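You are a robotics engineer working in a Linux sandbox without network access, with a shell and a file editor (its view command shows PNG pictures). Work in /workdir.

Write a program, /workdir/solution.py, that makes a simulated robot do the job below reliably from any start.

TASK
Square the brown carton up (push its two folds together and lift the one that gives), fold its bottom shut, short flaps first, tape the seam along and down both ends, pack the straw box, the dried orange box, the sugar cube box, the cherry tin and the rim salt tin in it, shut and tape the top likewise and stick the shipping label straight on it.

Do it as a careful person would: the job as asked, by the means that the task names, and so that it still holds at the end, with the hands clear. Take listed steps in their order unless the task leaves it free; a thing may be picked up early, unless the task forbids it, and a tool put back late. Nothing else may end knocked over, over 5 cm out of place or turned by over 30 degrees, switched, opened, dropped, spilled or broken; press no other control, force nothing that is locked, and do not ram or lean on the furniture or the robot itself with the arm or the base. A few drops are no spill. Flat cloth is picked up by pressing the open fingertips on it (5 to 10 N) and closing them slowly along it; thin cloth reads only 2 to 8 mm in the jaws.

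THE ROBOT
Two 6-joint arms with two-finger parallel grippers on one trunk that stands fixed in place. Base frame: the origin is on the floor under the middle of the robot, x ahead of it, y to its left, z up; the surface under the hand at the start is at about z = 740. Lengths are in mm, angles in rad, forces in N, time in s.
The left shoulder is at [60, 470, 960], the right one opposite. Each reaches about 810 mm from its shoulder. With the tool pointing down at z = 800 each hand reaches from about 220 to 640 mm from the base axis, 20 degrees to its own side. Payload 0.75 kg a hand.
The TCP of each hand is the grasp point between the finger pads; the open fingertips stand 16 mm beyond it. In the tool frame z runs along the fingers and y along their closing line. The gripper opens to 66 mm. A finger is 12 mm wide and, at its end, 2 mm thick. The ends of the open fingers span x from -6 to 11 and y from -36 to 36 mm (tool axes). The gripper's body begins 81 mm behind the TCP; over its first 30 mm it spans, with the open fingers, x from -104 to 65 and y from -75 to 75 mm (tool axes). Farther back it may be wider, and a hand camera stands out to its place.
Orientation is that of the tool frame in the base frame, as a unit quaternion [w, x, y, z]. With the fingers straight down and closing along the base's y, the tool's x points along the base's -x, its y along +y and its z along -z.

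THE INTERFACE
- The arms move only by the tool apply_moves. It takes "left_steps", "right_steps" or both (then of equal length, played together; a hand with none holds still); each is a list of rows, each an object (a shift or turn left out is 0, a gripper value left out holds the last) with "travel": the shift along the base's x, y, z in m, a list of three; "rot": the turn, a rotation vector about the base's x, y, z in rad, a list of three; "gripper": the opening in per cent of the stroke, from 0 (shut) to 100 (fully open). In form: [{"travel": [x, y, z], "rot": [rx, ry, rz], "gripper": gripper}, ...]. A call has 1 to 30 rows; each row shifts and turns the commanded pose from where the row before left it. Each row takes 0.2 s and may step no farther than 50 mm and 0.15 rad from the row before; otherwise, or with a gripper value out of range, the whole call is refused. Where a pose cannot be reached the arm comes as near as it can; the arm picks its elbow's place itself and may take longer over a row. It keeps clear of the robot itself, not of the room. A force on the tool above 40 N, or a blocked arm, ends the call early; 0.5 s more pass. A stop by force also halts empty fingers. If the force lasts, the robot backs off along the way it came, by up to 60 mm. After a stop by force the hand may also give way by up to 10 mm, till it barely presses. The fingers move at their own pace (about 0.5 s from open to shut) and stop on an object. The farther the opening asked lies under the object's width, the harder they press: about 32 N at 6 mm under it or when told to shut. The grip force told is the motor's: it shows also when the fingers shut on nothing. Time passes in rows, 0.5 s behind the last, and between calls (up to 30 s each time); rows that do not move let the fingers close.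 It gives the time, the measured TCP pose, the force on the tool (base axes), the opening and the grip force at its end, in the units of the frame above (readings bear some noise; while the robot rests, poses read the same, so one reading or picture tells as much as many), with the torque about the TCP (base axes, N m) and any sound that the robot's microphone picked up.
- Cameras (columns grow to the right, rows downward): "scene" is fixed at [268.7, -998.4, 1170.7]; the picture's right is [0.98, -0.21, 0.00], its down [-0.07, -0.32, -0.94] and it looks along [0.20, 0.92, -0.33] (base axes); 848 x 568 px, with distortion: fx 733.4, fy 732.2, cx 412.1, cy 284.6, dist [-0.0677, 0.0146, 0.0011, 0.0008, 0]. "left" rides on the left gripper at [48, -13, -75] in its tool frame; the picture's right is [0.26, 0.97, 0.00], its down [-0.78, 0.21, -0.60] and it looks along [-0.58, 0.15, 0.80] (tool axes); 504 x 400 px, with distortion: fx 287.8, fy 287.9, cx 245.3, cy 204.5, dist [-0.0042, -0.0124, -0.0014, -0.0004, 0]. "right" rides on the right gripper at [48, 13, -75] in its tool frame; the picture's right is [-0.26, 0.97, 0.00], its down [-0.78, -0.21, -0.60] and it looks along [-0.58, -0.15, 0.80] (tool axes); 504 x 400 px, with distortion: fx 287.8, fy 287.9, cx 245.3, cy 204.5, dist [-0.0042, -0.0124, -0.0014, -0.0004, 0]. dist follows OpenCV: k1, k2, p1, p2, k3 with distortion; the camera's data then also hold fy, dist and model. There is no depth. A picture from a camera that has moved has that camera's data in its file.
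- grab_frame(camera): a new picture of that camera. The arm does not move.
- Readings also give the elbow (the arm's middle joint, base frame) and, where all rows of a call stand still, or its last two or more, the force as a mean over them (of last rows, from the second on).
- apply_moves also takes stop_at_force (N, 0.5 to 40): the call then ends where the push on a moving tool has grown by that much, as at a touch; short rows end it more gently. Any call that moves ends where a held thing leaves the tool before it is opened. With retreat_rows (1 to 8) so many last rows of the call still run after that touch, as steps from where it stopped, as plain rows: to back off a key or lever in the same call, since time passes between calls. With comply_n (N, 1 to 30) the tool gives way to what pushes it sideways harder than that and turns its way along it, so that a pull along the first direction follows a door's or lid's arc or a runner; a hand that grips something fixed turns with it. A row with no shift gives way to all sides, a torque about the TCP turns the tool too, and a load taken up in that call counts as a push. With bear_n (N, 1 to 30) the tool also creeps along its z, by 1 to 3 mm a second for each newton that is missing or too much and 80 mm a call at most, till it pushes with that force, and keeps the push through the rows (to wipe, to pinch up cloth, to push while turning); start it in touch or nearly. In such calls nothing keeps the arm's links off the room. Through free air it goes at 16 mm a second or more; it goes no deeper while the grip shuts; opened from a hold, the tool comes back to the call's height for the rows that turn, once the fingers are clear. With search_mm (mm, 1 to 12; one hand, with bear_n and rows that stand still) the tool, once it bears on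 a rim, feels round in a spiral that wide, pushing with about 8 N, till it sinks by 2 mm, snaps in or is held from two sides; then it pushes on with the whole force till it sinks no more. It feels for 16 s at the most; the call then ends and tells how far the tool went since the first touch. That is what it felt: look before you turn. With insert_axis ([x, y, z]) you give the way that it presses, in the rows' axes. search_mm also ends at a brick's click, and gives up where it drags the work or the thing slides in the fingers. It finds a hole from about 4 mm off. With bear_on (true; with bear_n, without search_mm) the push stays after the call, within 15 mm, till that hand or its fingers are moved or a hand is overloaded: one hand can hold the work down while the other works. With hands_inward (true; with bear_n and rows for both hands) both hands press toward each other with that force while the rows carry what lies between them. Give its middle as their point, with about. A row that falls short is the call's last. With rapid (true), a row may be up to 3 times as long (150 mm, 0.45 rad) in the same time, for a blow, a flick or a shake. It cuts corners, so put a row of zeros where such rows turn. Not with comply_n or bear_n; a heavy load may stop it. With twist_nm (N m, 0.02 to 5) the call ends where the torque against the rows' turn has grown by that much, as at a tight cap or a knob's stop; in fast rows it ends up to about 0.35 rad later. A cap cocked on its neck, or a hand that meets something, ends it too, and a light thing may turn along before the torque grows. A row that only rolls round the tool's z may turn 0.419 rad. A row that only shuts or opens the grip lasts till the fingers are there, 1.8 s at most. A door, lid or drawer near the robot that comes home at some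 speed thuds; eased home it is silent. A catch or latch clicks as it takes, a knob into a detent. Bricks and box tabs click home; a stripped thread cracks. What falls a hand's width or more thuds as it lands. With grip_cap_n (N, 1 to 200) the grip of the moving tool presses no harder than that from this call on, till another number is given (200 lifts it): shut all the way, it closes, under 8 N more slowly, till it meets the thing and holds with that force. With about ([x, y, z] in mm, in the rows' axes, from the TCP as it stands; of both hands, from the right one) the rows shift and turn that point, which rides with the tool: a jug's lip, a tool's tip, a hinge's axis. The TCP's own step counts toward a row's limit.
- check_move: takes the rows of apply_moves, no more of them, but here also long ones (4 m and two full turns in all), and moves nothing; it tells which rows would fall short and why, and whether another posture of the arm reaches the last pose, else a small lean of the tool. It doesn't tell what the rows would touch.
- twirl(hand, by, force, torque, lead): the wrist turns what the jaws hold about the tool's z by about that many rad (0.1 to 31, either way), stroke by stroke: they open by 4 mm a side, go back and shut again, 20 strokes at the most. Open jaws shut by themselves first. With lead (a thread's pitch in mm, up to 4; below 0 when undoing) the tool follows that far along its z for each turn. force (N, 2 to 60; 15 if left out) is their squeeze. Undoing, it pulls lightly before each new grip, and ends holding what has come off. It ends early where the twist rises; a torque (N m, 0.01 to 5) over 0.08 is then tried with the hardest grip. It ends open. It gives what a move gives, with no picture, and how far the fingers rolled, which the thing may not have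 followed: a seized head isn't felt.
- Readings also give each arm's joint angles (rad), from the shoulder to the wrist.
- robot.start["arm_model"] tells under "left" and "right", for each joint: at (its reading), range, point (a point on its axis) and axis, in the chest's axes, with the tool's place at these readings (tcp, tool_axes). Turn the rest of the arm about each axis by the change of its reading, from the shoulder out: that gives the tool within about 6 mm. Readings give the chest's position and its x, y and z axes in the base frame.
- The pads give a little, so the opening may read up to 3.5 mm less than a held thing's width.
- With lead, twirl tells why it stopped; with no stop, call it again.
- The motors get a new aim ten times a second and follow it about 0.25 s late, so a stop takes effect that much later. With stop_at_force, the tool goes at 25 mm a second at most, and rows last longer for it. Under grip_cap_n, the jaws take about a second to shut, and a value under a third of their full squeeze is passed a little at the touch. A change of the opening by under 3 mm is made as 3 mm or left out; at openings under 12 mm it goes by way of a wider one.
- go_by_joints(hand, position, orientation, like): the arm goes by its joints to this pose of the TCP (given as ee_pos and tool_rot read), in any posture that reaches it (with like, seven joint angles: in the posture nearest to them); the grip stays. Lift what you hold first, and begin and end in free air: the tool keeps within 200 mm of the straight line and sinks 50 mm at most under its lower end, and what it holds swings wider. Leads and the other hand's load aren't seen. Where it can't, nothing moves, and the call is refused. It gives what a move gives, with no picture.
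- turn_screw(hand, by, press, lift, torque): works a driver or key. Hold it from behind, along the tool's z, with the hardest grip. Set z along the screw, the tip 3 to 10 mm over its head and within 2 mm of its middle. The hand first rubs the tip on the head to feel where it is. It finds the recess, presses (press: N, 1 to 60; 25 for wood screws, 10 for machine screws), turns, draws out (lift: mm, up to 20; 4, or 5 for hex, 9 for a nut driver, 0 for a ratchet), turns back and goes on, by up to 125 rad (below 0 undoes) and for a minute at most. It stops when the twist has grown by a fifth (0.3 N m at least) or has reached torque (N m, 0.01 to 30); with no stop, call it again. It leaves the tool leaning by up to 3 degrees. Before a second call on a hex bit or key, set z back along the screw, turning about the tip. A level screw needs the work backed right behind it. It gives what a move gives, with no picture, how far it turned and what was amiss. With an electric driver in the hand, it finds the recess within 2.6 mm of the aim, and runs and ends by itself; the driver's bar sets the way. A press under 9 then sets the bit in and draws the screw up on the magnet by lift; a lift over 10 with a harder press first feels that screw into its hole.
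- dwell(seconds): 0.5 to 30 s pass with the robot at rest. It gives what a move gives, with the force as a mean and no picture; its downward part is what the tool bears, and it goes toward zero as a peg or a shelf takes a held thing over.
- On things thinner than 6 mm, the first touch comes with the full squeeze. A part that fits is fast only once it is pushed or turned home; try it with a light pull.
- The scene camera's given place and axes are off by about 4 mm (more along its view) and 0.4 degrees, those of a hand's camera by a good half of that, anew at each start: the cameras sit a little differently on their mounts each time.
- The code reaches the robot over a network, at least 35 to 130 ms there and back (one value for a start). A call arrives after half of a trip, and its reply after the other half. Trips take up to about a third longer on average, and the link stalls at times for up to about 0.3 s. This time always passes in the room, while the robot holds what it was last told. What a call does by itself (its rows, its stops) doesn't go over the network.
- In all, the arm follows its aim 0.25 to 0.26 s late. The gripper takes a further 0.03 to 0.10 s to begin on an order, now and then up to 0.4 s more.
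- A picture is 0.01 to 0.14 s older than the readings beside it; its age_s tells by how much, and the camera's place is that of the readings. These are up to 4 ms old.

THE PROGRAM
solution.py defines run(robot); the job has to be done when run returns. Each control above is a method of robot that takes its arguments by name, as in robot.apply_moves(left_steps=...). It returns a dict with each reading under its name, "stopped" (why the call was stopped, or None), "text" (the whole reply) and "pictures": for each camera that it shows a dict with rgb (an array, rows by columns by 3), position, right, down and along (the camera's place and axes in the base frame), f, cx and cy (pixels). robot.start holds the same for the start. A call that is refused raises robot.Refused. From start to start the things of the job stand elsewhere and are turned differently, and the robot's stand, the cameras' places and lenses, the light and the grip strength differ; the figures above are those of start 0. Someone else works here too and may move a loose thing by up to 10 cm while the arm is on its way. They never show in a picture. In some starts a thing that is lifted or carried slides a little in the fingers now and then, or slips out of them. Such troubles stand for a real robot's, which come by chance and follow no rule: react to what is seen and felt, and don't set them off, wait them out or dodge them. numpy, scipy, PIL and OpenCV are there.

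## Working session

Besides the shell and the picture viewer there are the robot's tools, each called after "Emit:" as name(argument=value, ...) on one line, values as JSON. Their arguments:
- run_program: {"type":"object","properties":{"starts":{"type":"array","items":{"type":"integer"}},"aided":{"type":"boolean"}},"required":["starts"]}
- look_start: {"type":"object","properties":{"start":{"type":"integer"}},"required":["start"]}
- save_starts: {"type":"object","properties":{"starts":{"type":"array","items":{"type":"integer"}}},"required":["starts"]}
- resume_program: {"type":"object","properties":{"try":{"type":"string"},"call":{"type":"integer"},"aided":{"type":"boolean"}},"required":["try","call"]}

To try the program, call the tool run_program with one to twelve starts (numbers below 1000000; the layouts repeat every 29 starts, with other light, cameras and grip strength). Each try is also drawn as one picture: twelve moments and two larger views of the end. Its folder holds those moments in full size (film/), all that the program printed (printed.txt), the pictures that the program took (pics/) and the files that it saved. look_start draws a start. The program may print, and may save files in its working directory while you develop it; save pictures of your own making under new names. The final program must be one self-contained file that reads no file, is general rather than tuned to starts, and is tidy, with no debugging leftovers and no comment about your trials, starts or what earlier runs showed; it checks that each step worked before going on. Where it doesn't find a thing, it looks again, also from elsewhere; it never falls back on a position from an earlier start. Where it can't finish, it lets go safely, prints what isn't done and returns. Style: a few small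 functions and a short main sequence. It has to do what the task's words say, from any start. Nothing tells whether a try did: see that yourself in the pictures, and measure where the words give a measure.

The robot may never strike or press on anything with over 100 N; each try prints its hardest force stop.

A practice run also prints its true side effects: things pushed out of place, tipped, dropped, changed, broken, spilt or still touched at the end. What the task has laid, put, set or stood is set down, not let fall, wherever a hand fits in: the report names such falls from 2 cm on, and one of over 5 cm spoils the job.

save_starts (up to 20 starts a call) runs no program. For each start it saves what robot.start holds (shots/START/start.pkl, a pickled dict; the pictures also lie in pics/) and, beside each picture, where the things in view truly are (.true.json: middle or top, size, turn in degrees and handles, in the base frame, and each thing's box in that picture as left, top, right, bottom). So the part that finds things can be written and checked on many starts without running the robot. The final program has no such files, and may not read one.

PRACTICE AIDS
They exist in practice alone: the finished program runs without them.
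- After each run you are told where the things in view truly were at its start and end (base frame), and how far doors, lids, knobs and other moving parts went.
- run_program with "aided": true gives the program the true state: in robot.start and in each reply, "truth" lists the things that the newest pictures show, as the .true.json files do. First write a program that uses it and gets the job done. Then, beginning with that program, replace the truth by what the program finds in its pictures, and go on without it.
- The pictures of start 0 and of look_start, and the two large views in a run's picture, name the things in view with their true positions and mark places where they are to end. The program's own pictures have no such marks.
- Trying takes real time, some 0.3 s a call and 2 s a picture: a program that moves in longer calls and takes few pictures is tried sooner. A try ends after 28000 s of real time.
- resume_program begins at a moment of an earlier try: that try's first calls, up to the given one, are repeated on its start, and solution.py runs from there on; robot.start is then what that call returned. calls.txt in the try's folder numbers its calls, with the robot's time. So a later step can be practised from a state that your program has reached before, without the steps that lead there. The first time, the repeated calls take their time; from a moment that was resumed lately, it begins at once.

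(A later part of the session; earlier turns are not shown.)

```bash
cd /workdir && cat steps.py
```

```text
from see import *


# ---------------------------------------------------------------- squaring the carton and standing it up

def pusher(contact, push, lean, up=Z):
    """The fingers side by side, their tips at contact, leaning from -up towards push."""
    axes = axes_from(push * sin(lean) - up * cos(lean), x=push * cos(lean) + up * sin(lean))
    return pose(contact, axes) @ pose((-np.interp(lean, (80, 100), (8.6, -1.2)), 0, -16))


def level(degrees):
    return vec(cos(degrees), sin(degrees), 0)


def bearing(v):
    return np.degrees(np.arctan2(v[1], v[0]))


def at_left_fold(arm, fold, square, press, lift=0, lean=24):
    """The shut fingers against the left fold, or so much higher on the wall."""
    contact = apply(fold, (0, -press, lift + np.interp(square, (25, 45), (6, 9))))
    push = min(bearing(-fold[:3, 1]), bearing(contact - arm.shoulder) - 30)
    return pusher(contact, level(push), lean + np.interp(square, (60, 85), (0, 5)))


def at_right_fold(fold, square, press, hover=10):
    """One finger behind the right fold; the other is higher, and comes over the carton as that opens."""
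    tilt, swivel = np.interp(square, (25, 45, 85, 120), (20, 30, 30, 22)), np.interp(square, (45, 85), (-90, -35))
    below = STROKE * sin(tilt) - BOARD - hover
    corner = vec(0, -LENGTH - WIDTH * cos(square) - BOARD * sin(square), BOARD + WIDTH * sin(square))
    tip = corner + vec(0, press + below * min(cos(square) / sin(square), np.interp(square, (45, 65), (-0.2, 0.2))), -below)
    axes = turn(Z, swivel) @ turn(X, tilt) @ turn(Y, np.interp(square, (85, 120), (5, -20))) @ turn(X, 180)
    return fold @ pose(tip, axes) @ pose((1.2, -STROKE / 2, -16))


def both(rig, pairs, **options):
    return rig.move(dict(zip(rig.arms, zip(*pairs))), **options)


def square_up(rig, flat):
    """Push the folds together, lifting the right one, and go so far past square that it springs back to it."""
    left, right = rig.arms

    def fold(square, slide):
        return flat @ pose(Y * ((LENGTH + WIDTH) / 2 - slide * np.interp(cos(square), (cos(85), cos(35)), (1, 0))))

    def hands(square, press):
        return at_left_fold(left, fold(square, slide), square, press), at_right_fold(fold(square, slide), square, press)

    slide = min(range(40, 171, 10), key=lambda by: max(stretch(left, at_left_fold(left, fold(85, by), 85, 0)),
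                                                       stretch(right, at_right_fold(fold(85, by), 135, 0))))
    start, end, wide = fold(2, 0), fold(85, slide), hands(2, -7)
    inside = at_left_fold(left, start, 2, 15, 12), shifted(wide[1], Z * 15)
    rig.swing({arm: arm.solve(shifted(tool, Z * 120), arm.q) for arm, tool in zip(rig.arms, inside)}, {left: 0})
    both(rig, [inside])
    rig.go(left, at_left_fold(left, start, 2, -16, 12), at_left_fold(left, start, 2, -8, 9), speed=40)
    rig.settle(left, right)
    both(rig, [wide], speed=50)
    both(rig, [hands(*stage) for stage in ((2, 8), (6, 25), (10, 25))], speed=25); rig.angles('10')
    both(rig, [hands(square, 25) for square in (15, 20, 25)], speed=40); rig.angles('25')
    both(rig, [hands(a, np.interp(a, (25, 45), (25, 3))) for a in range(30, 86, 5)], speed=70); rig.angles('85')
    rig.go(right, at_right_fold(end, 85, 2, -7), speed=40); rig.angles('held'); rig.show('', right)
    rig.go(left, at_left_fold(left, end, 85, -7, 4), at_left_fold(left, end, 85, 0, 45, 44), speed=60); rig.angles('left up')
    both(rig, [(at_left_fold(left, end, a, 50 * cos(a) - 2, 45, 44), at_right_fold(end, a, 3, -7))
               for a in range(90, 106, 5)], speed=50); rig.angles('105'); rig.show()
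    rig.go(left, shifted(left.goal, flat[:3, 1] * 130 + Z * 100)); rig.angles('left off')
    for r in ((110,115,120),(125,130,135)):
        rig.go(right, *(at_right_fold(end, a, 0, -7) for a in r), speed=70); rig.angles(str(r[-1])); rig.show('', right)
    rig.call('dwell', seconds=10)
    rig.go(right, *(at_right_fold(end, a, -2, -3) for a in range(130, 89, -5)), speed=70); rig.angles('90')
    rig.go(right, at_right_fold(end, 90, -10, 60), speed=40); rig.angles('free')
    return end @ pose((0, -LENGTH / 2, BOARD + WIDTH / 2), LYING)


def on_wall(carton, normal, up, lean, gap=0, at=(0, 0, 0)):
    """The open fingertips on the wall with this outward normal, the hand leaning towards up (carton's axes)."""
    reach = abs(normal @ vec(LENGTH, WIDTH, 0)) / 2 + BOARD + gap
    return carton @ pusher(normal * reach + at, -normal, lean, up)


def turn_over(rig, start, end, normal, at, via=()):
    """Press the carton between both hands, which hold only when nearly level, and set it down as end."""
    up = unit(between(start, via[0], 1)[2, :3] if via else start[2, :3] + end[2, :3])

    def hands(carton, gap=0):
        return [on_wall(carton, normal * arm.side, up, 77, gap, at) for arm in rig.arms]

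    def squeeze(carton, force):
        return {arm: carton[:3, :3] @ normal * -arm.side * force for arm in rig.arms}

    def raised(carton):
        return shifted(carton, Z * (TABLE + 180 - carton[2, 3]))

    wide = hands(start, 25)
    rig.swing({arm: arm.solve(shifted(tool, Z * 150), arm.q) for arm, tool in zip(rig.arms, wide)},
              {arm: STROKE for arm in rig.arms}); rig.angles('above')
    both(rig, [wide, hands(start, 10)])
    rig.settle(*rig.arms); rig.angles('near')
    both(rig, [hands(start)], speed=30)
    rig.bear(squeeze(start, 13)); rig.angles('grip'); rig.show()
    both(rig, [hands(raised(start))], speed=80); rig.angles('lifted')
    for a, b in zip((start, *via), (*via, end)):
        both(rig, [hands(between(raised(a), raised(b), t)) for t in np.linspace(0, 1, 10)[1:]], loads=squeeze(b, 13))
        rig.angles('turned'); rig.show()
    both(rig, [hands(shifted(end, -Z * 2))], speed=50); rig.angles('down'); rig.show()
    rig.bear(squeeze(end, 0))
    both(rig, [hands(end, 25), [shifted(tool, Z * 170) for tool in hands(end, 40)]]); rig.angles('free')


def standing(x, y, heading, height):
    """The carton's middle, x towards its left end and z up."""
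    return on_table(x, y, heading + 90, height)


ON_FLAPS, ON_BOTTOM = HINGE_HEIGHTS[0] + FLAP, HINGE_HEIGHTS[0] + BOARD / 2


def above(rig, tools, height=120, grips=None):
    rig.swing({arm: arm.solve(higher(arm, tool, height), parked(arm)) for arm, tool in tools.items()}, grips)


def hinge_of(carton, normal):
    """The middle of the upper hinge of the wall with this outward normal (carton's axes)."""
    return apply(carton, normal * (abs(normal @ vec(LENGTH, WIDTH, 0)) + BOARD) / 2 + Z * HINGE_HEIGHTS[int(abs(normal[0]))])


def on_flap(carton, normal, angle, axes, aside, gap=0):
    """The shut fingertips on the outer face of a short flap that is folded in by this angle."""
    outward = carton[:3, :3] @ normal
    face = outward * cos(angle) + Z * sin(angle)
    contact = hinge_of(carton, normal) + (Z * cos(angle) - outward * sin(angle)) * 62 + face * (BOARD / 2 + gap)
    return pose(contact + carton[:3, 1] * aside, axes) @ pose((-3.7 + 4.9 * np.clip(4 * face @ axes[:, 0], -1, 1), 0, -16))


def folding(arm, carton, tilt):
    """The poses by which a hand folds in its short flap. Tilted, it still has its body between the long flaps."""
    normal, aside = X * arm.side, -100 * sin(tilt)
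    inward = carton[:3, :3] @ -normal

    def way(lean, roll):
        axes = turn(carton[:3, 0], -tilt) @ axes_from(inward * sin(lean) - Z * cos(lean), x=inward * roll)
        start = on_flap(carton, normal, 0, axes, aside, 22)
        return [shifted(start, Z * 50), start] + [on_flap(carton, normal, a, axes, aside) for a in np.linspace(0, 130, 15)]

    return easiest(arm, [way(lean, roll) for lean in (20, 10) for roll in (1, -1)], 0.2)


def fold_short_flaps(rig, carton):
    """Both at once, so that the carton doesn't slide, and so far in that they stay nearly shut."""
    ways = max(({arm: folding(arm, carton, tilt) for arm in rig.arms} for tilt in (0, 12, 22, 32)),
               key=lambda ways: min(0.2, *map(ease, ways, ways.values())))
    above(rig, {arm: way[0] for arm, way in ways.items()}, 0, {arm: 0 for arm in rig.arms}); rig.angles('above')
    rig.move({arm: way[1:2] for arm, way in ways.items()})
    rig.settle(*rig.arms); rig.angles('near')
    rig.move({arm: way[2:] for arm, way in ways.items()}, speed=70); rig.angles('fold'); rig.show()
    rig.call("dwell", seconds=8)
    rig.move({arm: [way[-4], way[-6], higher(arm, way[-6], 130)] for arm, way in ways.items()}); rig.angles('off')


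def wedge(arm, carton):
    """The poses by which the open fingers go between the short flaps, and so hold both down."""
    along, across = carton[:3, 0], carton[:3, 1]

    def way(lean):
        axes = axes_from(-across * sin(20) - along * sin(lean) - Z * cos(20) * cos(lean), x=across)
        tips = carton[:3, 3] - across * 17 - along * 0.6 * lean + Z * (HINGE_HEIGHTS[1] - 19 - 0.2 * lean)
        tool = pose(tips, axes) @ pose((-3.7, 0, -16))
        return [shifted(tool, Z * 60) @ pose(-Z * 60), shifted(tool, Z * 50), tool]

    return easiest(arm, [way(lean) for lean in (0, 15, 28)])


def dragging(arm, carton, along):
    """The poses by which level fingers, lying on a long flap's edge, draw it shut in steps of 5 degrees."""
    inward = carton[:3, 1] * arm.side

    def way(askew):
        def on_edge(angle):
            edge = hinge_of(carton, Y * -arm.side) + carton[:3, 0] * along + (Z * cos(angle) + inward * sin(angle)) * FLAP
            axes = pusher(edge, turn(Z, askew) @ inward, np.interp(angle, (10, 45, 90), (82, 73, 63)))[:3, :3]
            return pose(edge + Z * BOARD / 2 * sin(angle), axes) @ pose((8, 0, 8))

        shutting = [on_edge(angle) for angle in range(0, 91, 5)]
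        return [shifted(shutting[0], Z * 50), shifted(shutting[0], Z * 12), *shutting]

    return easiest(arm, [way(askew) for askew in (20, 35, 50)])


def fold_long_flaps(rig, carton):
    """Shut one over the short flaps, then the other. The left hand stays on the seam."""
    left, right = rig.arms
    hold, first, second = wedge(right, carton), dragging(left, carton, 90), dragging(right, carton, -40)
    above(rig, {right: hold[0], left: first[0]}, 0, {right: STROKE, left: 0}); rig.angles('above')
    rig.move({right: hold[1:2], left: first[1:2]})
    rig.settle(left, right)
    rig.go(right, hold[2], speed=60); rig.angles('wedged')
    press(rig, left, first[2], 9)
    rig.go(left, *first[3:10], speed=50); rig.angles('drag'); rig.show('', left)
    rig.go(right, hold[1], hold[0])
    rig.go(left, *first[10:], speed=50); rig.angles('first shut'); rig.show('', left)
    helping = pose(apply(carton, (-30, -18, ON_BOTTOM)), hold[2][:3, :3]) @ pose((-8.6, 0, -16))
    rig.go(right, shifted(helping, Z * 12), grip=20)
    press(rig, right, helping, 7); rig.angles('helping'); rig.show()
    aside = shifted(first[-1], carton[:3, 1] * -42)
    lift(rig, left)
    rig.go(left, shifted(aside, Z * 14))
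    press(rig, left, aside, 7); rig.angles('aside'); rig.show('', left)
    lift(rig, right, 130)
    above(rig, {right: second[0]}, 0, {right: 0})
    rig.go(right, second[1])
    press(rig, right, second[2], 9)
    rig.go(right, *second[3:10], speed=50); rig.angles('drag'); rig.show('', right); rig.snap()
    rig.go(right, *second[10:], speed=50); rig.angles('second shut'); rig.show('', right)
    lift(rig, left); rig.angles('left off')
    rig.go(left, shifted(holding_seam(carton, 50), Z * 14))
    press(rig, left, holding_seam(carton, 50), 12); rig.angles('clamped'); rig.show('', left); rig.snap()
    lift(rig, right, 120)
    rig.angles('off'); rig.show('', left)


def holding_seam(carton, along):
    """The left hand lying low, its fingertips over the seam."""
    return pusher(apply(carton, (along, 10, ON_BOTTOM + 4)), turn(Z, 30) @ carton[:3, 1], 66)


def press(rig, arm, tool, force):
    """From just above, come down on something and push on it."""
    rig.settle(arm, within=2)
    rig.go(arm, tool, speed=25)
    rig.bear({arm: -Z * force}, 3)


def lift(rig, arm, height=14):
    rig.bear({arm: 0 * Z}, 2)
    rig.go(arm, higher(arm, arm.goal, min(height, 40)), higher(arm, arm.goal, height))


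def swivel(rig, start, end):
    """Pinch a standing flap and slide the carton round by it."""
    def way(arm, along, lean, roll):
        axes = turn(Y, lean) @ turn(Z, roll) @ DOWN
        grip = inverse(start) @ pose(hinge_of(start, Y * -arm.side), start[:3, :3]) @ pose((along, 0, FLAP - 35), axes)
        held = [between(start, end, t) @ grip for t in np.linspace(0, 1, 7)]
        return [shifted(held[0], Z * 70), *held, shifted(held[-1], Z * 70)]

    options = [(arm, easiest(arm, [way(arm, along, lean, roll) for lean in (0, 20, -20, 35, -35)
                                   for along in (0, 45, -45, 90, -90) for roll in (0, 180)])) for arm in rig.arms]
    arm, poses = max(options, key=lambda option: ease(*option))
    above(rig, {arm: poses[0]}, 0, {arm: 40})
    rig.go(arm, poses[1])
    rig.settle(arm)
    rig.grip(arm, 0); rig.angles('pinched'); rig.show('', arm)
    rig.go(arm, *poses[2:-1], speed=90)
    rig.settle(arm); rig.angles('swivelled')
    rig.grip(arm, 40)
    rig.go(arm, poses[-1]); rig.angles('let go')


# ---------------------------------------------------------------- the tape gun

ROLLER, NOSE, HANDLE = vec(142, -50, 0), vec(153, -50, -27), vec(-44, -17, -12)      # x to its nose, z up as it lies
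HANG, GUN_WEIGHT = 40, 4


def gun_grip(pitch):
    """The hand on the gun's handle, leaning towards the handle's end."""
    return pose(HANDLE, turn(Y, -pitch) @ turn(X, 180)) @ pose(-Z * 10)


def tipping(arm, gun):
    """The gun is too heavy to be held level. So the hand lets it swivel on its nose, then stands it steeper."""
    def way(askew):
        lying = gun @ pose(HANDLE, turn(Z, askew)) @ pose(-HANDLE)
        swivelling = [lying @ pose(NOSE, turn(Y, a)) @ pose(-NOSE) @ gun_grip(12 + a) for a in np.linspace(0, HANG - 12, 5)]
        steeper = [lying @ pose(NOSE - X * 2.5 * a, turn(Y, HANG - 12 + a)) @ pose(-NOSE) @ gun_grip(HANG) for a in (9, 18, 26)]
        return [shifted(swivelling[0], Z * 45), *swivelling, *steeper, shifted(steeper[-1], Z * 60)]

    return easiest(arm, [way(askew) for askew in (0, 4, -4, 8, -8, 12, -12, 15, -15)], 0.17)


def turning_round(arm, tool):
    """The poses that take the gun, as it was picked up, high over the table and round until it hangs."""
    spin = np.sign(arm.solve(tool, parked(arm))[5])
    start = bearing(tool[:3, 1]) + 90
    return [shifted(tool, Z * 45)] + [
        pose((400, -420, 1080), turn(Z, start + (57 + 180 * spin - start) * t) @ turn(Y, 52 + 38 * t) @ gun_grip(HANG)[:3, :3])
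        for t in np.linspace(0.1, 1, 10)]


def take_gun(rig, gun):
    arm = rig.right
    way = tipping(arm, gun)
    way += turning_round(arm, way[-1])
    above(rig, {arm: way[0]}, 100, {arm: 46})
    rig.go(arm, way[0])
    rig.settle(arm)
    rig.go(arm, way[1], speed=50)
    rig.settle(arm)
    rig.grip(arm, 0, grip_cap_n=13); rig.gun('gripped')
    rig.go(arm, *way[2:6], speed=60, loads={arm: Z * GUN_WEIGHT / 2})
    rig.grip(arm, 0, grip_cap_n=200); rig.gun('tight')
    rig.go(arm, *way[6:10], speed=80, loads={arm: Z * GUN_WEIGHT}); rig.gun('lifted')
    rig.go(arm, *way[10:]); rig.gun('hanging')
    return way


def put_gun_back(rig, way):
    arm = rig.right
    rig.go(arm, *way[:8:-1]); rig.gun('back')
    rig.go(arm, *(shifted(tool, Z * 18) for tool in way[8:5:-1]), way[5], speed=80); rig.gun('nose down')
    rig.grip(arm, 0, grip_cap_n=13)
    rig.go(arm, *way[4:1:-1], shifted(way[1], Z * 2), speed=50, loads={arm: 0 * Z}); rig.gun('lying')
    rig.grip(arm, 46, grip_cap_n=200)
    rig.go(arm, way[0], higher(arm, way[0], 100)); rig.gun('let go')


END = LENGTH / 2 + BOARD + 12      # the roller's middle when it is on an end wall


def taping(carton, grip, along, down, lean):
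    """The hand that has the roller so far along the seam and down from the top, and the handle leaning ahead."""
    axes = turn(Y, lean) @ np.column_stack([-Z, -X, Y])
    return carton @ pose((along, 0, ON_BOTTOM - down), axes) @ pose(-ROLLER) @ grip


def tape_seam(rig, carton, grip):
    """Up the right end, along the seam and down the left end, where the blade cuts the tape."""
    left, right = rig.arms
    ahead = carton[:3, 0]

    def roll(stages, push=0 * Z, speed=50):
        rig.go(right, *(taping(carton, grip, *stage) for stage in stages), speed=speed, loads={right: push + Z * GUN_WEIGHT})
        rig.tp(carton, stages[-1])

    hanging, clear = right.goal, min(55, carton[2, 3] + ON_BOTTOM - TABLE - 135)
    rig.go(right, shifted(taping(carton, grip, -END - 25, clear, 14), carton[:3, 1] * 140))
    roll([(-END - 22, clear, 14), (-END - 16, 55, 10)], speed=120)
    rig.settle(right)
    roll([(-END, 55, 10)], speed=30)
    roll([(-END, 55, 10)] * 4, ahead * 11)
    roll([(-END, 8, 12)], ahead * 11)
    roll([(-END, -12, 14), (-END + 12, -18, 15), (-108, -15, 16)])
    roll([(-108, -12, 16)] * 3, -Z * 8)
    roll([(-60, -12, 20)], -Z * 8)
    lift(rig, left)
    aside = shifted(holding_seam(carton, 20), carton[:3, 1] * -65)
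    rig.go(left, shifted(aside, Z * 14))
    press(rig, left, aside, 12)
    roll([(0, -12, 28), (110, -12, 52)], -Z * 8, 60)
    roll([(END - 8, -15, 54), (END + 2, -6, 55), (END + 1, 16, 55)])
    roll([(END, 16, 55)] * 4, -ahead * 11)
    roll([(END, 68, 55)], -ahead * 11)
    roll([(END + 10, 66, 46), (END + 22, 58, 40), (END + 20, -35, 38)], speed=100)
    rig.go(right, shifted(hanging, Z * (right.goal[2, 3] + 45 - hanging[2, 3])))


# ---------------------------------------------------------------- turning the carton upright

def flipping(start, end):
    """The hands' poses on the long walls: the right one rolls the carton end over end, the left one is the pivot."""
    first, last, up = start @ pose(-Z * 26), end @ pose(Z * 26), turn(Y, -30) @ Z

    def hands(share, height=None, gap=0):
        grip = between(first, last, share) @ pose(axes=turn(Y, 180 * share))
        grip[2, 3] = grip[2, 3] if height is None else TABLE + height
        pivot = apply(grip, -Y * (WIDTH / 2 + BOARD + gap) - turn(Y, -30) @ X * 20)
        return pusher(pivot, level(-90), 105, -Z), on_wall(grip, Y, up, 90 - 13 * grip[2, :3] @ up, gap)

    return [hands(0, 230, 25), hands(0, gap=25), hands(0, gap=10), hands(0),
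            *(hands(share, 180) for share in np.linspace(0, 1, 13)),
            hands(1, last[2, 3] - TABLE - 2), hands(1, gap=25), hands(1, 260, 40)]


def flip(rig, start, end):
    left, right = rig.arms
    way = flipping(start, end)

    def squeeze(carton, force):
        return {arm: carton[:3, 1] * arm.side * force for arm in rig.arms}

    above(rig, dict(zip(rig.arms, way[0])), 0, {left: 0, right: STROKE}); rig.angles('above')
    both(rig, way[1:3])
    rig.settle(left, right); rig.angles('near')
    both(rig, way[3:4], speed=30)
    rig.bear(squeeze(start, 13)); rig.angles('grip'); rig.show()
    both(rig, way[4:5], speed=80); rig.angles('lifted'); rig.show()
    both(rig, way[5:11], loads=squeeze(between(start, end, .5), 13)); rig.angles('half'); rig.show(); rig.snap()
    both(rig, way[11:-3], loads=squeeze(end, 13)); rig.angles('turned'); rig.show()
    both(rig, way[-3:-2], speed=50); rig.angles('down'); rig.show()
    rig.bear(squeeze(end, 0))
    both(rig, way[-2:]); rig.angles('free')


# ---------------------------------------------------------------- packing

FLOOR = -HINGE_HEIGHTS[1] + BOARD / 2
SLOTS = (-40, -40, 15), (-68, 40, 28), (18, 40, 0), (87, 48, -26), (66, -42, -14)      # along, across, the hand's pitch


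def item_grip(item, pitch, tilt=0):
    """The pads on the item's sides, the hand leaning towards its camera by pitch and sideways by tilt."""
    return pose(Z * (item.size[2] - 10), turn(X, tilt) @ turn(Y, pitch) @ turn(X, 180)) @ pose((-3.5, 0, -8))


def opening(item):
    return min(STROKE, item.size[1] + 20)


def picking(arm, item, at, yaw, pitch, tilt=0):
    """The poses by which the hand comes to an item, and lifts it higher than the carton."""
    tool = at @ pose(axes=turn(Z, yaw)) @ item_grip(item, pitch, tilt)
    return [tool @ pose(-Z * 130), tool @ pose(-Z * 35), tool, higher(arm, tool, 50), higher(arm, tool, 130), higher(arm, tool, 225)]


def yaws(item):
    return (0, 180) if len(item.headings) > 1 else range(0, 360, 20)


def swept(arm, item, way):
    """Points of the hand along its way, and of the forearm at the grasp."""
    wrist = apply(way[2], -Z * HAND)
    forearm = wrist - Z * 25 + np.outer((50, 100, 150), unit(arm.shoulder + Z * 100 - wrist))
    return np.vstack([hand_at(tool, opening(item)) for tool in way[:5]] + [forearm])


def stowing(arm, carton, item, slot):
    """The poses that lower an item to its slot. The hand only just fits between the long flaps, so it tilts to a lane."""
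    along, across, pitch = slot
    half, side = item.size[1] / 2, np.sign(across)
    tilt = np.degrees(np.arcsin(across / (item.size[2] - 5 + 100 * cos(pitch))))
    tool = carton @ pose((along, across - side * half, FLOOR + 2), turn(X, tilt)) @ pose(Y * side * half) @ item_grip(item, pitch)
    rail = tool @ pose(-Z * 92)
    entry = pose(rail[:3, 3] - carton[:3, 0] * 0.25 * along, carton[:3, :3] @ item_grip(item, max(pitch, 0))[:3, :3])
    inside = [shifted(between(entry, rail, share) @ pose(Z * 92), Z * height) for share, height in ((0, 105), (1, 40), (1, 0))]
    return [higher(arm, inside[0], 120), higher(arm, inside[0], 50), *inside]


def upright_solid(carton):
    return pose((*carton[:2, 3], TABLE + 95), carton[:3, :3]), (LENGTH + 12, WIDTH + 12, 190)
```

```bash
cd /workdir && cat gun.py fake.py dev.py lay.py solution.py p1.py
```

```text
from dev import *
from steps import *
ROLLER=vec(142,-50,0)
def gun_at(roller,s,psi):
    u=-Z*cos(psi)-s*sin(psi); w=np.cross(Z,s)
    return pose(roller,axes_from(w,x=u))@pose(-ROLLER)
def gs(g,tag=''):
    t=g.truth['red tape gun']; R=g.right
    print(g.n,tag,'gun',t['centre'],t['yaw'],t['tilt'],'in hand',np.round(apply(inverse(R.tool),np.array([t['centre'],t['handles'][0]])+(4,-2,0))).tolist() if 'red tape gun' in g.seen else None,{k:g.truth[k] for k in g.seen if 'tape' in k and 'gun' not in k})
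def held(g):
    T=g.truth['red tape gun']; p=apply(inverse(g.right.tool),np.array([T['centre'],T['handles'][0]])+(4,-2,0)); d=p[0]-p[1]
    beta=np.degrees(np.arctan2(d[2],d[0])); w=unit(np.cross(d,-Y)); u=turn(w,-np.degrees(np.arctan2(17,93.5)))@unit(d)
    return inverse(pose(p[0],np.column_stack([u,np.cross(w,u),w]))),beta
def dense(key,step=25):
    out=[key[0]]
    for a,b in zip(key,key[1:]):
        a,b=np.array(a,float),np.array(b,float); n=int(np.ceil(max(np.linalg.norm((b-a)[:2]),abs(b-a)[2]*3.3)/step))
        out+=[a+(b-a)*(i+1)/n for i in range(n)]
    return out
class Tp:
    def __init__(t,g,c,h):
        t.g,t.c,t.s=g,vec(*c),level(h+90); t.known=set(g.truth); t.H,_=held(g)
    def P(t,a,z,psi,x=0): return gun_at(t.c+t.s*a+Z*z+np.cross(Z,t.s)*x,t.s,psi)@t.H
    def rip(t): return 'heard: rip' in t.g.reply['text']
    def rep(t,tag,ang=True):
        g=t.g; R=g.right; h,b=held(g); r=apply(R.tool@inverse(h),ROLLER)-t.c; F=g.force(R); u=(R.tool@inverse(h))[:3,0]
        print(f'#{g.n} {tag} beta {b:.0f} roller along {r@t.s:.0f} across {r@np.cross(Z,t.s):.0f} z {r[2]:.0f} psi {np.degrees(np.arctan2(-u@t.s,-u[2])):.0f} F {F@t.s:.0f} {F[2]:.0f}',{k:g.truth[k] for k in g.seen if k not in t.known} or '',end=' ')
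        g.angles() if ang else print()
def _gun(g,tag=''):
    T=g.truth['red tape gun']; H,b=held(g); R=g.right
    print(f'#{g.n} {tag} gun',T['centre'],T['yaw'],T['tilt'],T['foot_top_z'][0],'grip at',np.round(H[:3,3],1),f'beta {b:.1f} w {g.width(R)} F',g.reply['right_gripper_force'],'e',np.round(R.tool[:3,3]-R.goal[:3,3]),np.round(R.read[3:],2),'' if 'red tape gun' in g.seen else 'STALE')
DevRig.gun=_gun
def true_gun(g):
    T=g.truth['red tape gun']; return pose(np.array(T['centre'])+(4,-2,0),turn(Z,T['yaw']))
def _tp(g,C,stage):
    R=g.right; h,b=held(g); G=inverse(C)@R.tool@inverse(h); r=apply(G,ROLLER); u=G[:3,0]; F=g.force(R)@C[:3,:3]
    e=(R.tool[:3,3]-R.goal[:3,3])@C[:3,:3]
    print(f'#{g.n} to {np.round(stage).astype(int)} beta {b:.0f} roller {r[0]:.0f} {ON_BOTTOM-r[2]:.0f} across {r[1]:.0f} psi {np.degrees(np.arctan2(-u[0],-u[2])):.0f} F {F[0]:.0f} {F[2]:.0f} e {np.round(e)}',end=' '); g.angles()
DevRig.tp=_tp
"""offline reach + collision check"""
from lay import *
def boxpts(lo,hi,n=(3,3,2)): return np.stack(np.meshgrid(*[np.linspace(a,b,k) for a,b,k in zip(lo,hi,n)],indexing='ij'),-1).reshape(-1,3)
def handpts(w):
    P=[boxpts((-22,-75,-105),(22,75,-78),(2,7,2)),boxpts((45,-30,-97),(65,30,-75),(2,3,2)),boxpts((-103,-22,-135),(-60,22,-98),(3,3,3)),boxpts((-30,-30,-200),(30,30,-105),(2,2,4))]
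    for s in(1,-1):
        for z,xs,t in((16,(-1.2,8.6),2),(-6,(-7,12.9),11.7),(-28,(-17,20),17),(-50,(-27,27),20),(-78,(-27,27),20)):
            P.append([(x,s*(w/2+y),z) for x in xs for y in(0,t)])
    return np.vstack(P)
def sd(P,M,size):
    q=np.abs(apply(inverse(M),P))-np.array(size)/2
    return np.linalg.norm(np.maximum(q,0),axis=-1)+np.minimum(q.max(-1),0)
def obstacles(i):
    t=truth(i); F=on_table(*flat(t)); O={}
    for k,v in t.items():
        if 'carton' in k or 'label' in k or 'gun' in k: continue
        O[k]=(pose(v['centre'],turn(Z,v['yaw'])),v['size'])
    l=t['shipping label']; M=pose(l['centre'],turn(Z,l['yaw']+90))
    O['label']=(M,(114,76,2)); O['feeder']=(M@pose((26,0,-38)),(106,100,74))
    G=F@pose((39,-313,29),turn(Z,5))
    if os.path.exists('/workdir/guns.pkl'):
        g=pickle.load(open('/workdir/guns.pkl','rb')).get(i)
        if g is not None: G=pose(g['centre'],turn(Z,g['yaw']))
    O['roll']=(G@pose((36.5,9.5,0)),(100,100,58)); O['handle']=(G@pose((-88,-17,0)),(130,20,36)); O['nose']=(G@pose((115,-35,0)),(80,56,58))
    O['platform']=(pose((32,0,683)),(300,1600,300)); O['table']=(pose((600,0,690)),(700,2000,100))
    O['leaflet']=(F@pose((215+45,-50,120),turn(Y,22)),(4,330,260))
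    return O,F,G
class Fake(Rig):
    def __init__(s,i):
        s.i=i; s.O,s.F,s.G=obstacles(i); s.left,s.right=s.arms=Arm('left',1),Arm('right',-1); s.mem={}; s.tag=''; s.near={}; s.skip=set(); s.worst={}; s.held={}
        for a in s.arms: a.q=a.read=parked(a); a.w=66
    def angles(s,tag=''): s.tag=tag or s.tag
    def show(s,*a): pass
    def snap(s,*a,**k): pass
    def mark(s,*a): pass
    def call(s,*a,**k): pass
    def settle(s,*a,**k): pass
    def jump(s,arm,q): arm.q=arm.read=q
    def width(s,arm): return arm.w
    def body(s,arm):
        T,pts,_=arm.chain(arm.q); sh,el,wr=pts[0],pts[2],pts[3]
        H=apply(T,handpts(arm.w)); A=np.vstack([np.linspace(wr,el,7),np.linspace(el,sh,6)[1:4]])
        if arm in s.held: H=np.vstack([H,apply(T,s.held[arm])])
        return np.vstack([H,A]),np.r_[np.zeros(len(H)),np.full(len(A),38)]
    def note(s,k,d):
        if d<s.near.get(k,(1e9,))[0]: s.near[k]=(d,s.tag)
    def play(s,tracks,grips=None,loads=None,**o):
        for a,w in (grips or {}).items(): a.w=w
        for i in range(max(map(len,tracks.values()))):
            for a,tr in tracks.items():
                q=tr[min(i,len(tr)-1)]; s.note(a.name[0]+'-jointstep',15-np.abs(q-a.q).max()*30); a.q=a.read=q
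                P,r=s.body(a)
                for k,(M,size) in s.O.items():
                    if k not in s.skip: s.note(a.name[0]+'-'+k,(sd(P,M,size)-r).min()+(10 if k=='table' else 0))
                s.note(a.name[0]+'-reach',605-np.linalg.norm(a.chain(q)[1][3]-a.shoulder))
                s.note(a.name[0]+'-range',np.degrees(min((q-LOW).min(),(HIGH-q).min())))
            (P,r),(Q,u)=s.body(s.left),s.body(s.right)
            s.note('arms',(np.linalg.norm(P[:,None]-Q,axis=2)-r[:,None]-u).min()-8)
        return True
def check(fn,layouts=range(29),lim=8,quiet=False):
    B={}
    for i in layouts:
        g=Fake(i)
        try: fn(g)
        except Failed as e: B.setdefault(f'FAIL@{g.tag}:{str(e)[:14]}',[]).append(str(i))
        for k,(d,t) in g.near.items():
            if d<lim: B.setdefault(f'{k}@{t}',[]).append(f'{i}:{d:.0f}')
    if not quiet:
        for k,v in B.items(): print('  ',k,' '.join(v[:12]),f'(+{len(v)-12})' if len(v)>12 else '')
    return B

from see import *
def things_of(i):
    t=truth(i); items=all_items(); gun=tape_gun(); lab=shipping_label()
    for it in items: it.pose=on_table(*t[it.name]['centre'][:2],t[it.name]['yaw'])
    g=pickle.load(open('/workdir/guns.pkl','rb'))[i]; gun.pose=on_table(*g['centre'][:2],g['yaw'])
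    l=t['shipping label']; lab.pose=on_table(*l['centre'][:2],l['yaw']+90)
    return items,gun,lab,on_table(*flat(t))
import pickle,sys,os
from core import *
np.set_printoptions(suppress=True,linewidth=200,precision=2)
class DevRig(Rig):
    n=0; verbose=True
    def __init__(s,robot):
        s.truth={}; s.mem={}; s.states={}; super().__init__(robot)
    def take(s,r):
        s.seen=[]
        for t in r.get('truth') or []: s.truth[t['name']]=t; s.seen.append(t['name'])
        return super().take(r)
    def call(s,control,**k):
        r=super().call(control,**k); s.n+=1
        if control=='apply_moves':
            with open('load.pkl','ab') as f: pickle.dump([(a.name,a.q,a.true_joints(a.read),a.slack,s.force(a),np.array(r[a.name+'_wrist_torque'])) for a in s.arms],f)
        extra=[l for l in r['text'].split('\n') if not l.startswith(('stops so far','left_','right_','time_s','chest','left joints','right joints','pictures','truth'))]
        if extra and control!='grab_frame': print(f'  #{s.n} >>',extra)
        return r
    def show(s,tag='',*arms):
        for a in arms or s.arms:
            t,g=a.tool,a.goal
            print(f"#{s.n} {tag} {a.name[0]} p{np.round(t[:3,3]).astype(int)} e{np.round(t[:3,3]-g[:3,3],1)} er{np.round(np.degrees(rotvec(t[:3,:3]@g[:3,:3].T)),1)} F{np.round(s.force(a)).astype(int)} w{s.width(a)} q{np.round(a.read,1)}")
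    def snap(s,cam='scene',tag=''):
        cam=getattr(cam,'name',cam)
        r=s.call('grab_frame',camera=cam); p=r['pictures'][cam]; name=f'p_{s.n:03d}{tag}_{cam}'
        cv2.imwrite(name+'.png',p['rgb'][:,:,::-1])
        pickle.dump(dict(pic=p,truth=r.get('truth'),r={k:v for k,v in s.reply.items() if k not in('pictures','truth')},arms=s.arms,tones=s.tones),open(name+'.pkl','wb'))
        return p
    def look(s,arm=None,tag=''):
        name=arm.name if arm else 'scene'
        view=View(s.snap(name,tag),arm); s.tones.setdefault(name,view.balance(s.tones.get(name))); return view
    def angles(s,tag=''):
        import io,contextlib
        b=io.StringIO()
        with contextlib.redirect_stdout(b): s._angles('')
        l=b.getvalue().split(' ',1)[1].strip(); print(f'#{s.n} {tag}',l if l!=getattr(s,'_last','') else '='); s._last=l
    def _angles(s,tag=''):
        t=s.truth; c=t.get('brown carton',{}); i=t.get('brown carton inside',{})
        short=lambda k:''.join(w[0] if w not in('back','bottom') else {'back':'k','bottom':'B'}[w] for w in k.split()[2:]).replace('tf','T').replace('Bf','B')
        print(f'#{s.n} {tag}','front' ,c.get('centre') if 'brown carton' in s.seen else None,c.get('yaw'),c.get('tilt'),'in',i.get('top'),i.get('yaw'),' '.join(f"{short(k)}={t[k]['now']:.{1 if 'wall' in k else 0}f}" for k in sorted(s.seen) if 'now' in t[k] and 'carton' in k and abs(t[k]['now'])>.9 and 'back wall' not in k))
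    def mark(s,name):
        d={k:v for k,v in s.__dict__.items() if k not in('robot','reply','states')}
        s.states[name]=pickle.dumps(d); pickle.dump(s.states,open('marks.pkl','wb')); print(f'== mark {name} at call {s.n}')
    @classmethod
    def resume(cls,robot,run,name):
        s=cls.__new__(cls); s.states=pickle.load(open(f'/workdir/runs/{run}/marks.pkl','rb'))
        s.__dict__.update(pickle.loads(s.states[name])); s.robot=robot
        for a in s.arms: a.adrift=getattr(a,'adrift',False); a.load=getattr(a,'load',np.zeros(3))
        s.take(robot.start); pickle.dump(s.states,open('marks.pkl','wb')); return s
DOWN=turn(Y,180)
def cal0(rig):
    rig.left.offset=np.radians([0.53,-0.1,0.1,-0.14,-2.0,0.3]); rig.left.mount=vec(3.8,1.4,-3.6,*np.radians([.19,-.43,0]))
    rig.right.offset=np.radians([1.48,0.0,-0.02,-3.08,-1.0,1.97]); rig.right.mount=vec(-1.9,-.2,2.5,*np.radians([-.25,-.15,0]))
    for a in rig.arms: rig.resync(a)
def viewpose(arm,eye,at,down):
    return pose(eye,axes_from(np.array(at,float)-eye,y=np.array(down,float)))@inverse(arm.camera)
def load(f):
    d=pickle.load(open(f,'rb')); cam=f.split('_')[-1][:-4]
    arm={'left':d['arms'][0],'right':d['arms'][1]}.get(cam); v=View(d['pic'],arm); v.d=d; v.balance(d.get('tones',{}).get(cam)); return v
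def ortho(v,frame,ur,vr,s=3,grid=20,gamma=.55):
    """picture of the xy plane of frame; x to the right, y up"""
    u=np.arange(ur[0],ur[1],1/s); w=np.arange(vr[1],vr[0],-1/s); U,V=np.meshgrid(u,w)
    uv=v.project(apply(frame,np.stack([U,V,0*U],-1))).astype(np.float32)
    im=cv2.remap(v.rgb[:,:,::-1],uv[...,0],uv[...,1],cv2.INTER_CUBIC); im=np.clip(255*(im/255.)**gamma,0,255).astype(np.uint8); o=im.copy()
    for a in range(int(np.ceil(ur[0]/grid))*grid,ur[1],grid):
        c=int((a-ur[0])*s); cv2.line(o,(c,0),(c,9999),(0,255,0),1); cv2.putText(im,str(a),(c+2,12),0,.4,(0,255,255),1)
    for a in range(int(np.ceil(vr[0]/grid))*grid,vr[1],grid):
        c=int((vr[1]-a)*s); cv2.line(o,(0,c),(9999,c),(0,255,0),1); cv2.putText(im,str(a),(2,c-2),0,.4,(0,255,255),1)
    return cv2.addWeighted(im,.75,o,.25,0)

def overlay(v,parts,colours=None,size=200,pad=14,reach=3):
    marks,at,n=outline(v,parts,spacing=4)
    if len(at)<5: return None
    c=(at.min(0)+at.max(0))/2; r=np.ptp(at,axis=0).max()/2+pad; s=size/2/r
    M=np.array([[s,0,size/2-s*c[0]],[0,s,size/2-s*c[1]]]); im=cv2.warpAffine(v.rgb[:,:,::-1],M,(size,size),flags=cv2.INTER_CUBIC)
    im=np.clip(255*(im/255.)**.7,0,255).astype(np.uint8); P=lambda p:tuple(np.round(M@np.r_[p,1]).astype(int).tolist())
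    if colours:
        f,e=find_steps(*colours(v),at,n,reach)
        for p in e[f]: cv2.circle(im,P(p),1,(255,0,0),-1)
    for p in at: cv2.circle(im,P(p),0,(0,255,0),-1)
    return im
def sheet(ims,cols,name='/workdir/v/m.png'):
    ims=[i for i in ims if i is not None]; ims+=[ims[0]*0]*(-len(ims)%cols)
    cv2.imwrite(name,np.vstack([np.hstack(ims[k:k+cols]) for k in range(0,len(ims),cols)]))
from dev import *
import json,glob
def truth(i):
    t={}
    for f in glob.glob(f'/workdir/shots/{i}/pics/*.true.json'):
        for x in json.load(open(f))['things']: t[x['name']]=x
    return t
def flat(t):
    k='brown carton inside'
    if 'brown carton' in t: c=t['brown carton']; p=vec(*c['centre'][:2],0); h=c['yaw']+90
    else: c=t[k]; h=c['yaw']+90; p=vec(*c['top'][:2],0)+turn(Z,h)@X*45
    p=p-turn(Z,h)@Y*85; return p[0],p[1],h
if __name__=='__main__':
  W=np.full((5*330,6*330,3),255,np.uint8)
  for i in range(29):
    t=truth(i); x,y,h=flat(t); im=W[(i//6)*330:(i//6+1)*330,(i%6)*330:(i%6+1)*330]
    px=lambda p:np.round(np.stack([165-p[...,1]/4.4,300-(p[...,0]-100)/3.2*.727-60],-1)).astype(np.int32)
    def rect(x,y,h,a,b,col): cv2.polylines(im,[px(apply(on_table(x,y,h),[(-a/2,-b/2,0),(a/2,-b/2,0),(a/2,b/2,0),(-a/2,b/2,0)]))],True,col,1)
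    rect(x,y,h,274,410,(0,90,160)); rect(100,0,0,164,1400,(90,90,90))
    for k,v in t.items():
        if 'carton' not in k and 'size' in v and 'centre' in v: rect(*v['centre'][:2],v['yaw'],*v['size'][:2],(0,0,255) if 'gun' in k else (200,0,0) if 'label' in k else (0,130,0))
    cv2.circle(im,tuple(px(vec(450,0,0))),2,(0,0,0),-1); cv2.putText(im,f'{i}: {x:.0f},{y:.0f},{h:.0f}',(5,40),0,.55,(0,0,0),1)
  cv2.imwrite('v/lay.png',np.vstack([W[r*330+20:r*330+240] for r in range(5)]))
import sys; sys.path.insert(0,'/workdir')
from gun import *
def run(robot):
    g=DevRig.resume(robot,'082_start0','gun'); L,R=g.arms; C=standing(430,-51,57,ON_FLAPS-.8)
    H,_=held(g)
    tape_seam(g,C,H); g.mark('taped')
    put_gun_back(g,g.mem['way']); lift(g,L,100); c=apply(C,(124,0,20))
    g.swing({L:L.solve(viewpoint(L,c+C[:3,0]*130+Z*150+vec(40,60,0),c,-Z),parked(L))},{L:66}); g.snap(L); park(g,L,R); g.snap(); g.angles(); g.mark('done')
    flip(g,standing(432,-50,57,ON_FLAPS-.8),standing(420,10,80,ON_BOTTOM)); park(g,L,R); g.snap(); g.angles(); g.mark('flipped')
from lay import *
from see import *
import time
def views_of(run,pat='p_0[0-4]*'):
    V=[]; F=sorted(glob.glob(f'runs/{run}/{pat}.pkl')); arms=pickle.loads(next(iter(pickle.load(open(f'runs/{run}/marks.pkl','rb')).values())))['arms']; tones={}
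    for f in F:
        d=pickle.load(open(f,'rb')); cam=f.split('_')[-1][:-4]
        if cam=='scene': continue
        k=cam=='right'; a=arms[k]; a.read=d['arms'][k].read; v=View(d['pic'],a); tones.setdefault(cam,v.balance(tones.get(cam))); V.append(v)
    return V
if __name__=='__main__':
  V=views_of('012_start0'); t=truth(0)
  t0=time.time(); print(search(V[:2],FLAT,View.cardboard,range(-45,46,3)),time.time()-t0)
  for th in all_items()+[tape_gun(),shipping_label()]:
    t0=time.time(); ok=th.find(V); print(th.name,ok,np.round(th.dbg[0],2),np.round(th.dbg[1],1),round(th.dbg[2],2),t.get(th.name,{}).get('centre'),t.get(th.name,{}).get('yaw'),round(time.time()-t0,1))
  for i in range(29):
    st=pickle.load(open(f'shots/{i}/start.pkl','rb')); v=View(st['pictures']['left']); v.balance(); out=[]
    seen={x['name']:x for x in json.load(open(f'shots/{i}/pics/000_left.true.json'))['things']}; t=truth(i)
    for th in all_items():
        ok=th.find([v]); e=np.linalg.norm(th.dbg[1][:2]-t[th.name]['centre'][:2])
        if th.name in seen or ok: out.append(f"{th.name[:3]}{'' if th.name in seen else '?'}:{th.dbg[0]:.1f}/{th.dbg[2]:.1f}/{e:.0f}{'' if ok else 'X'}")
    print(i,*out)
```

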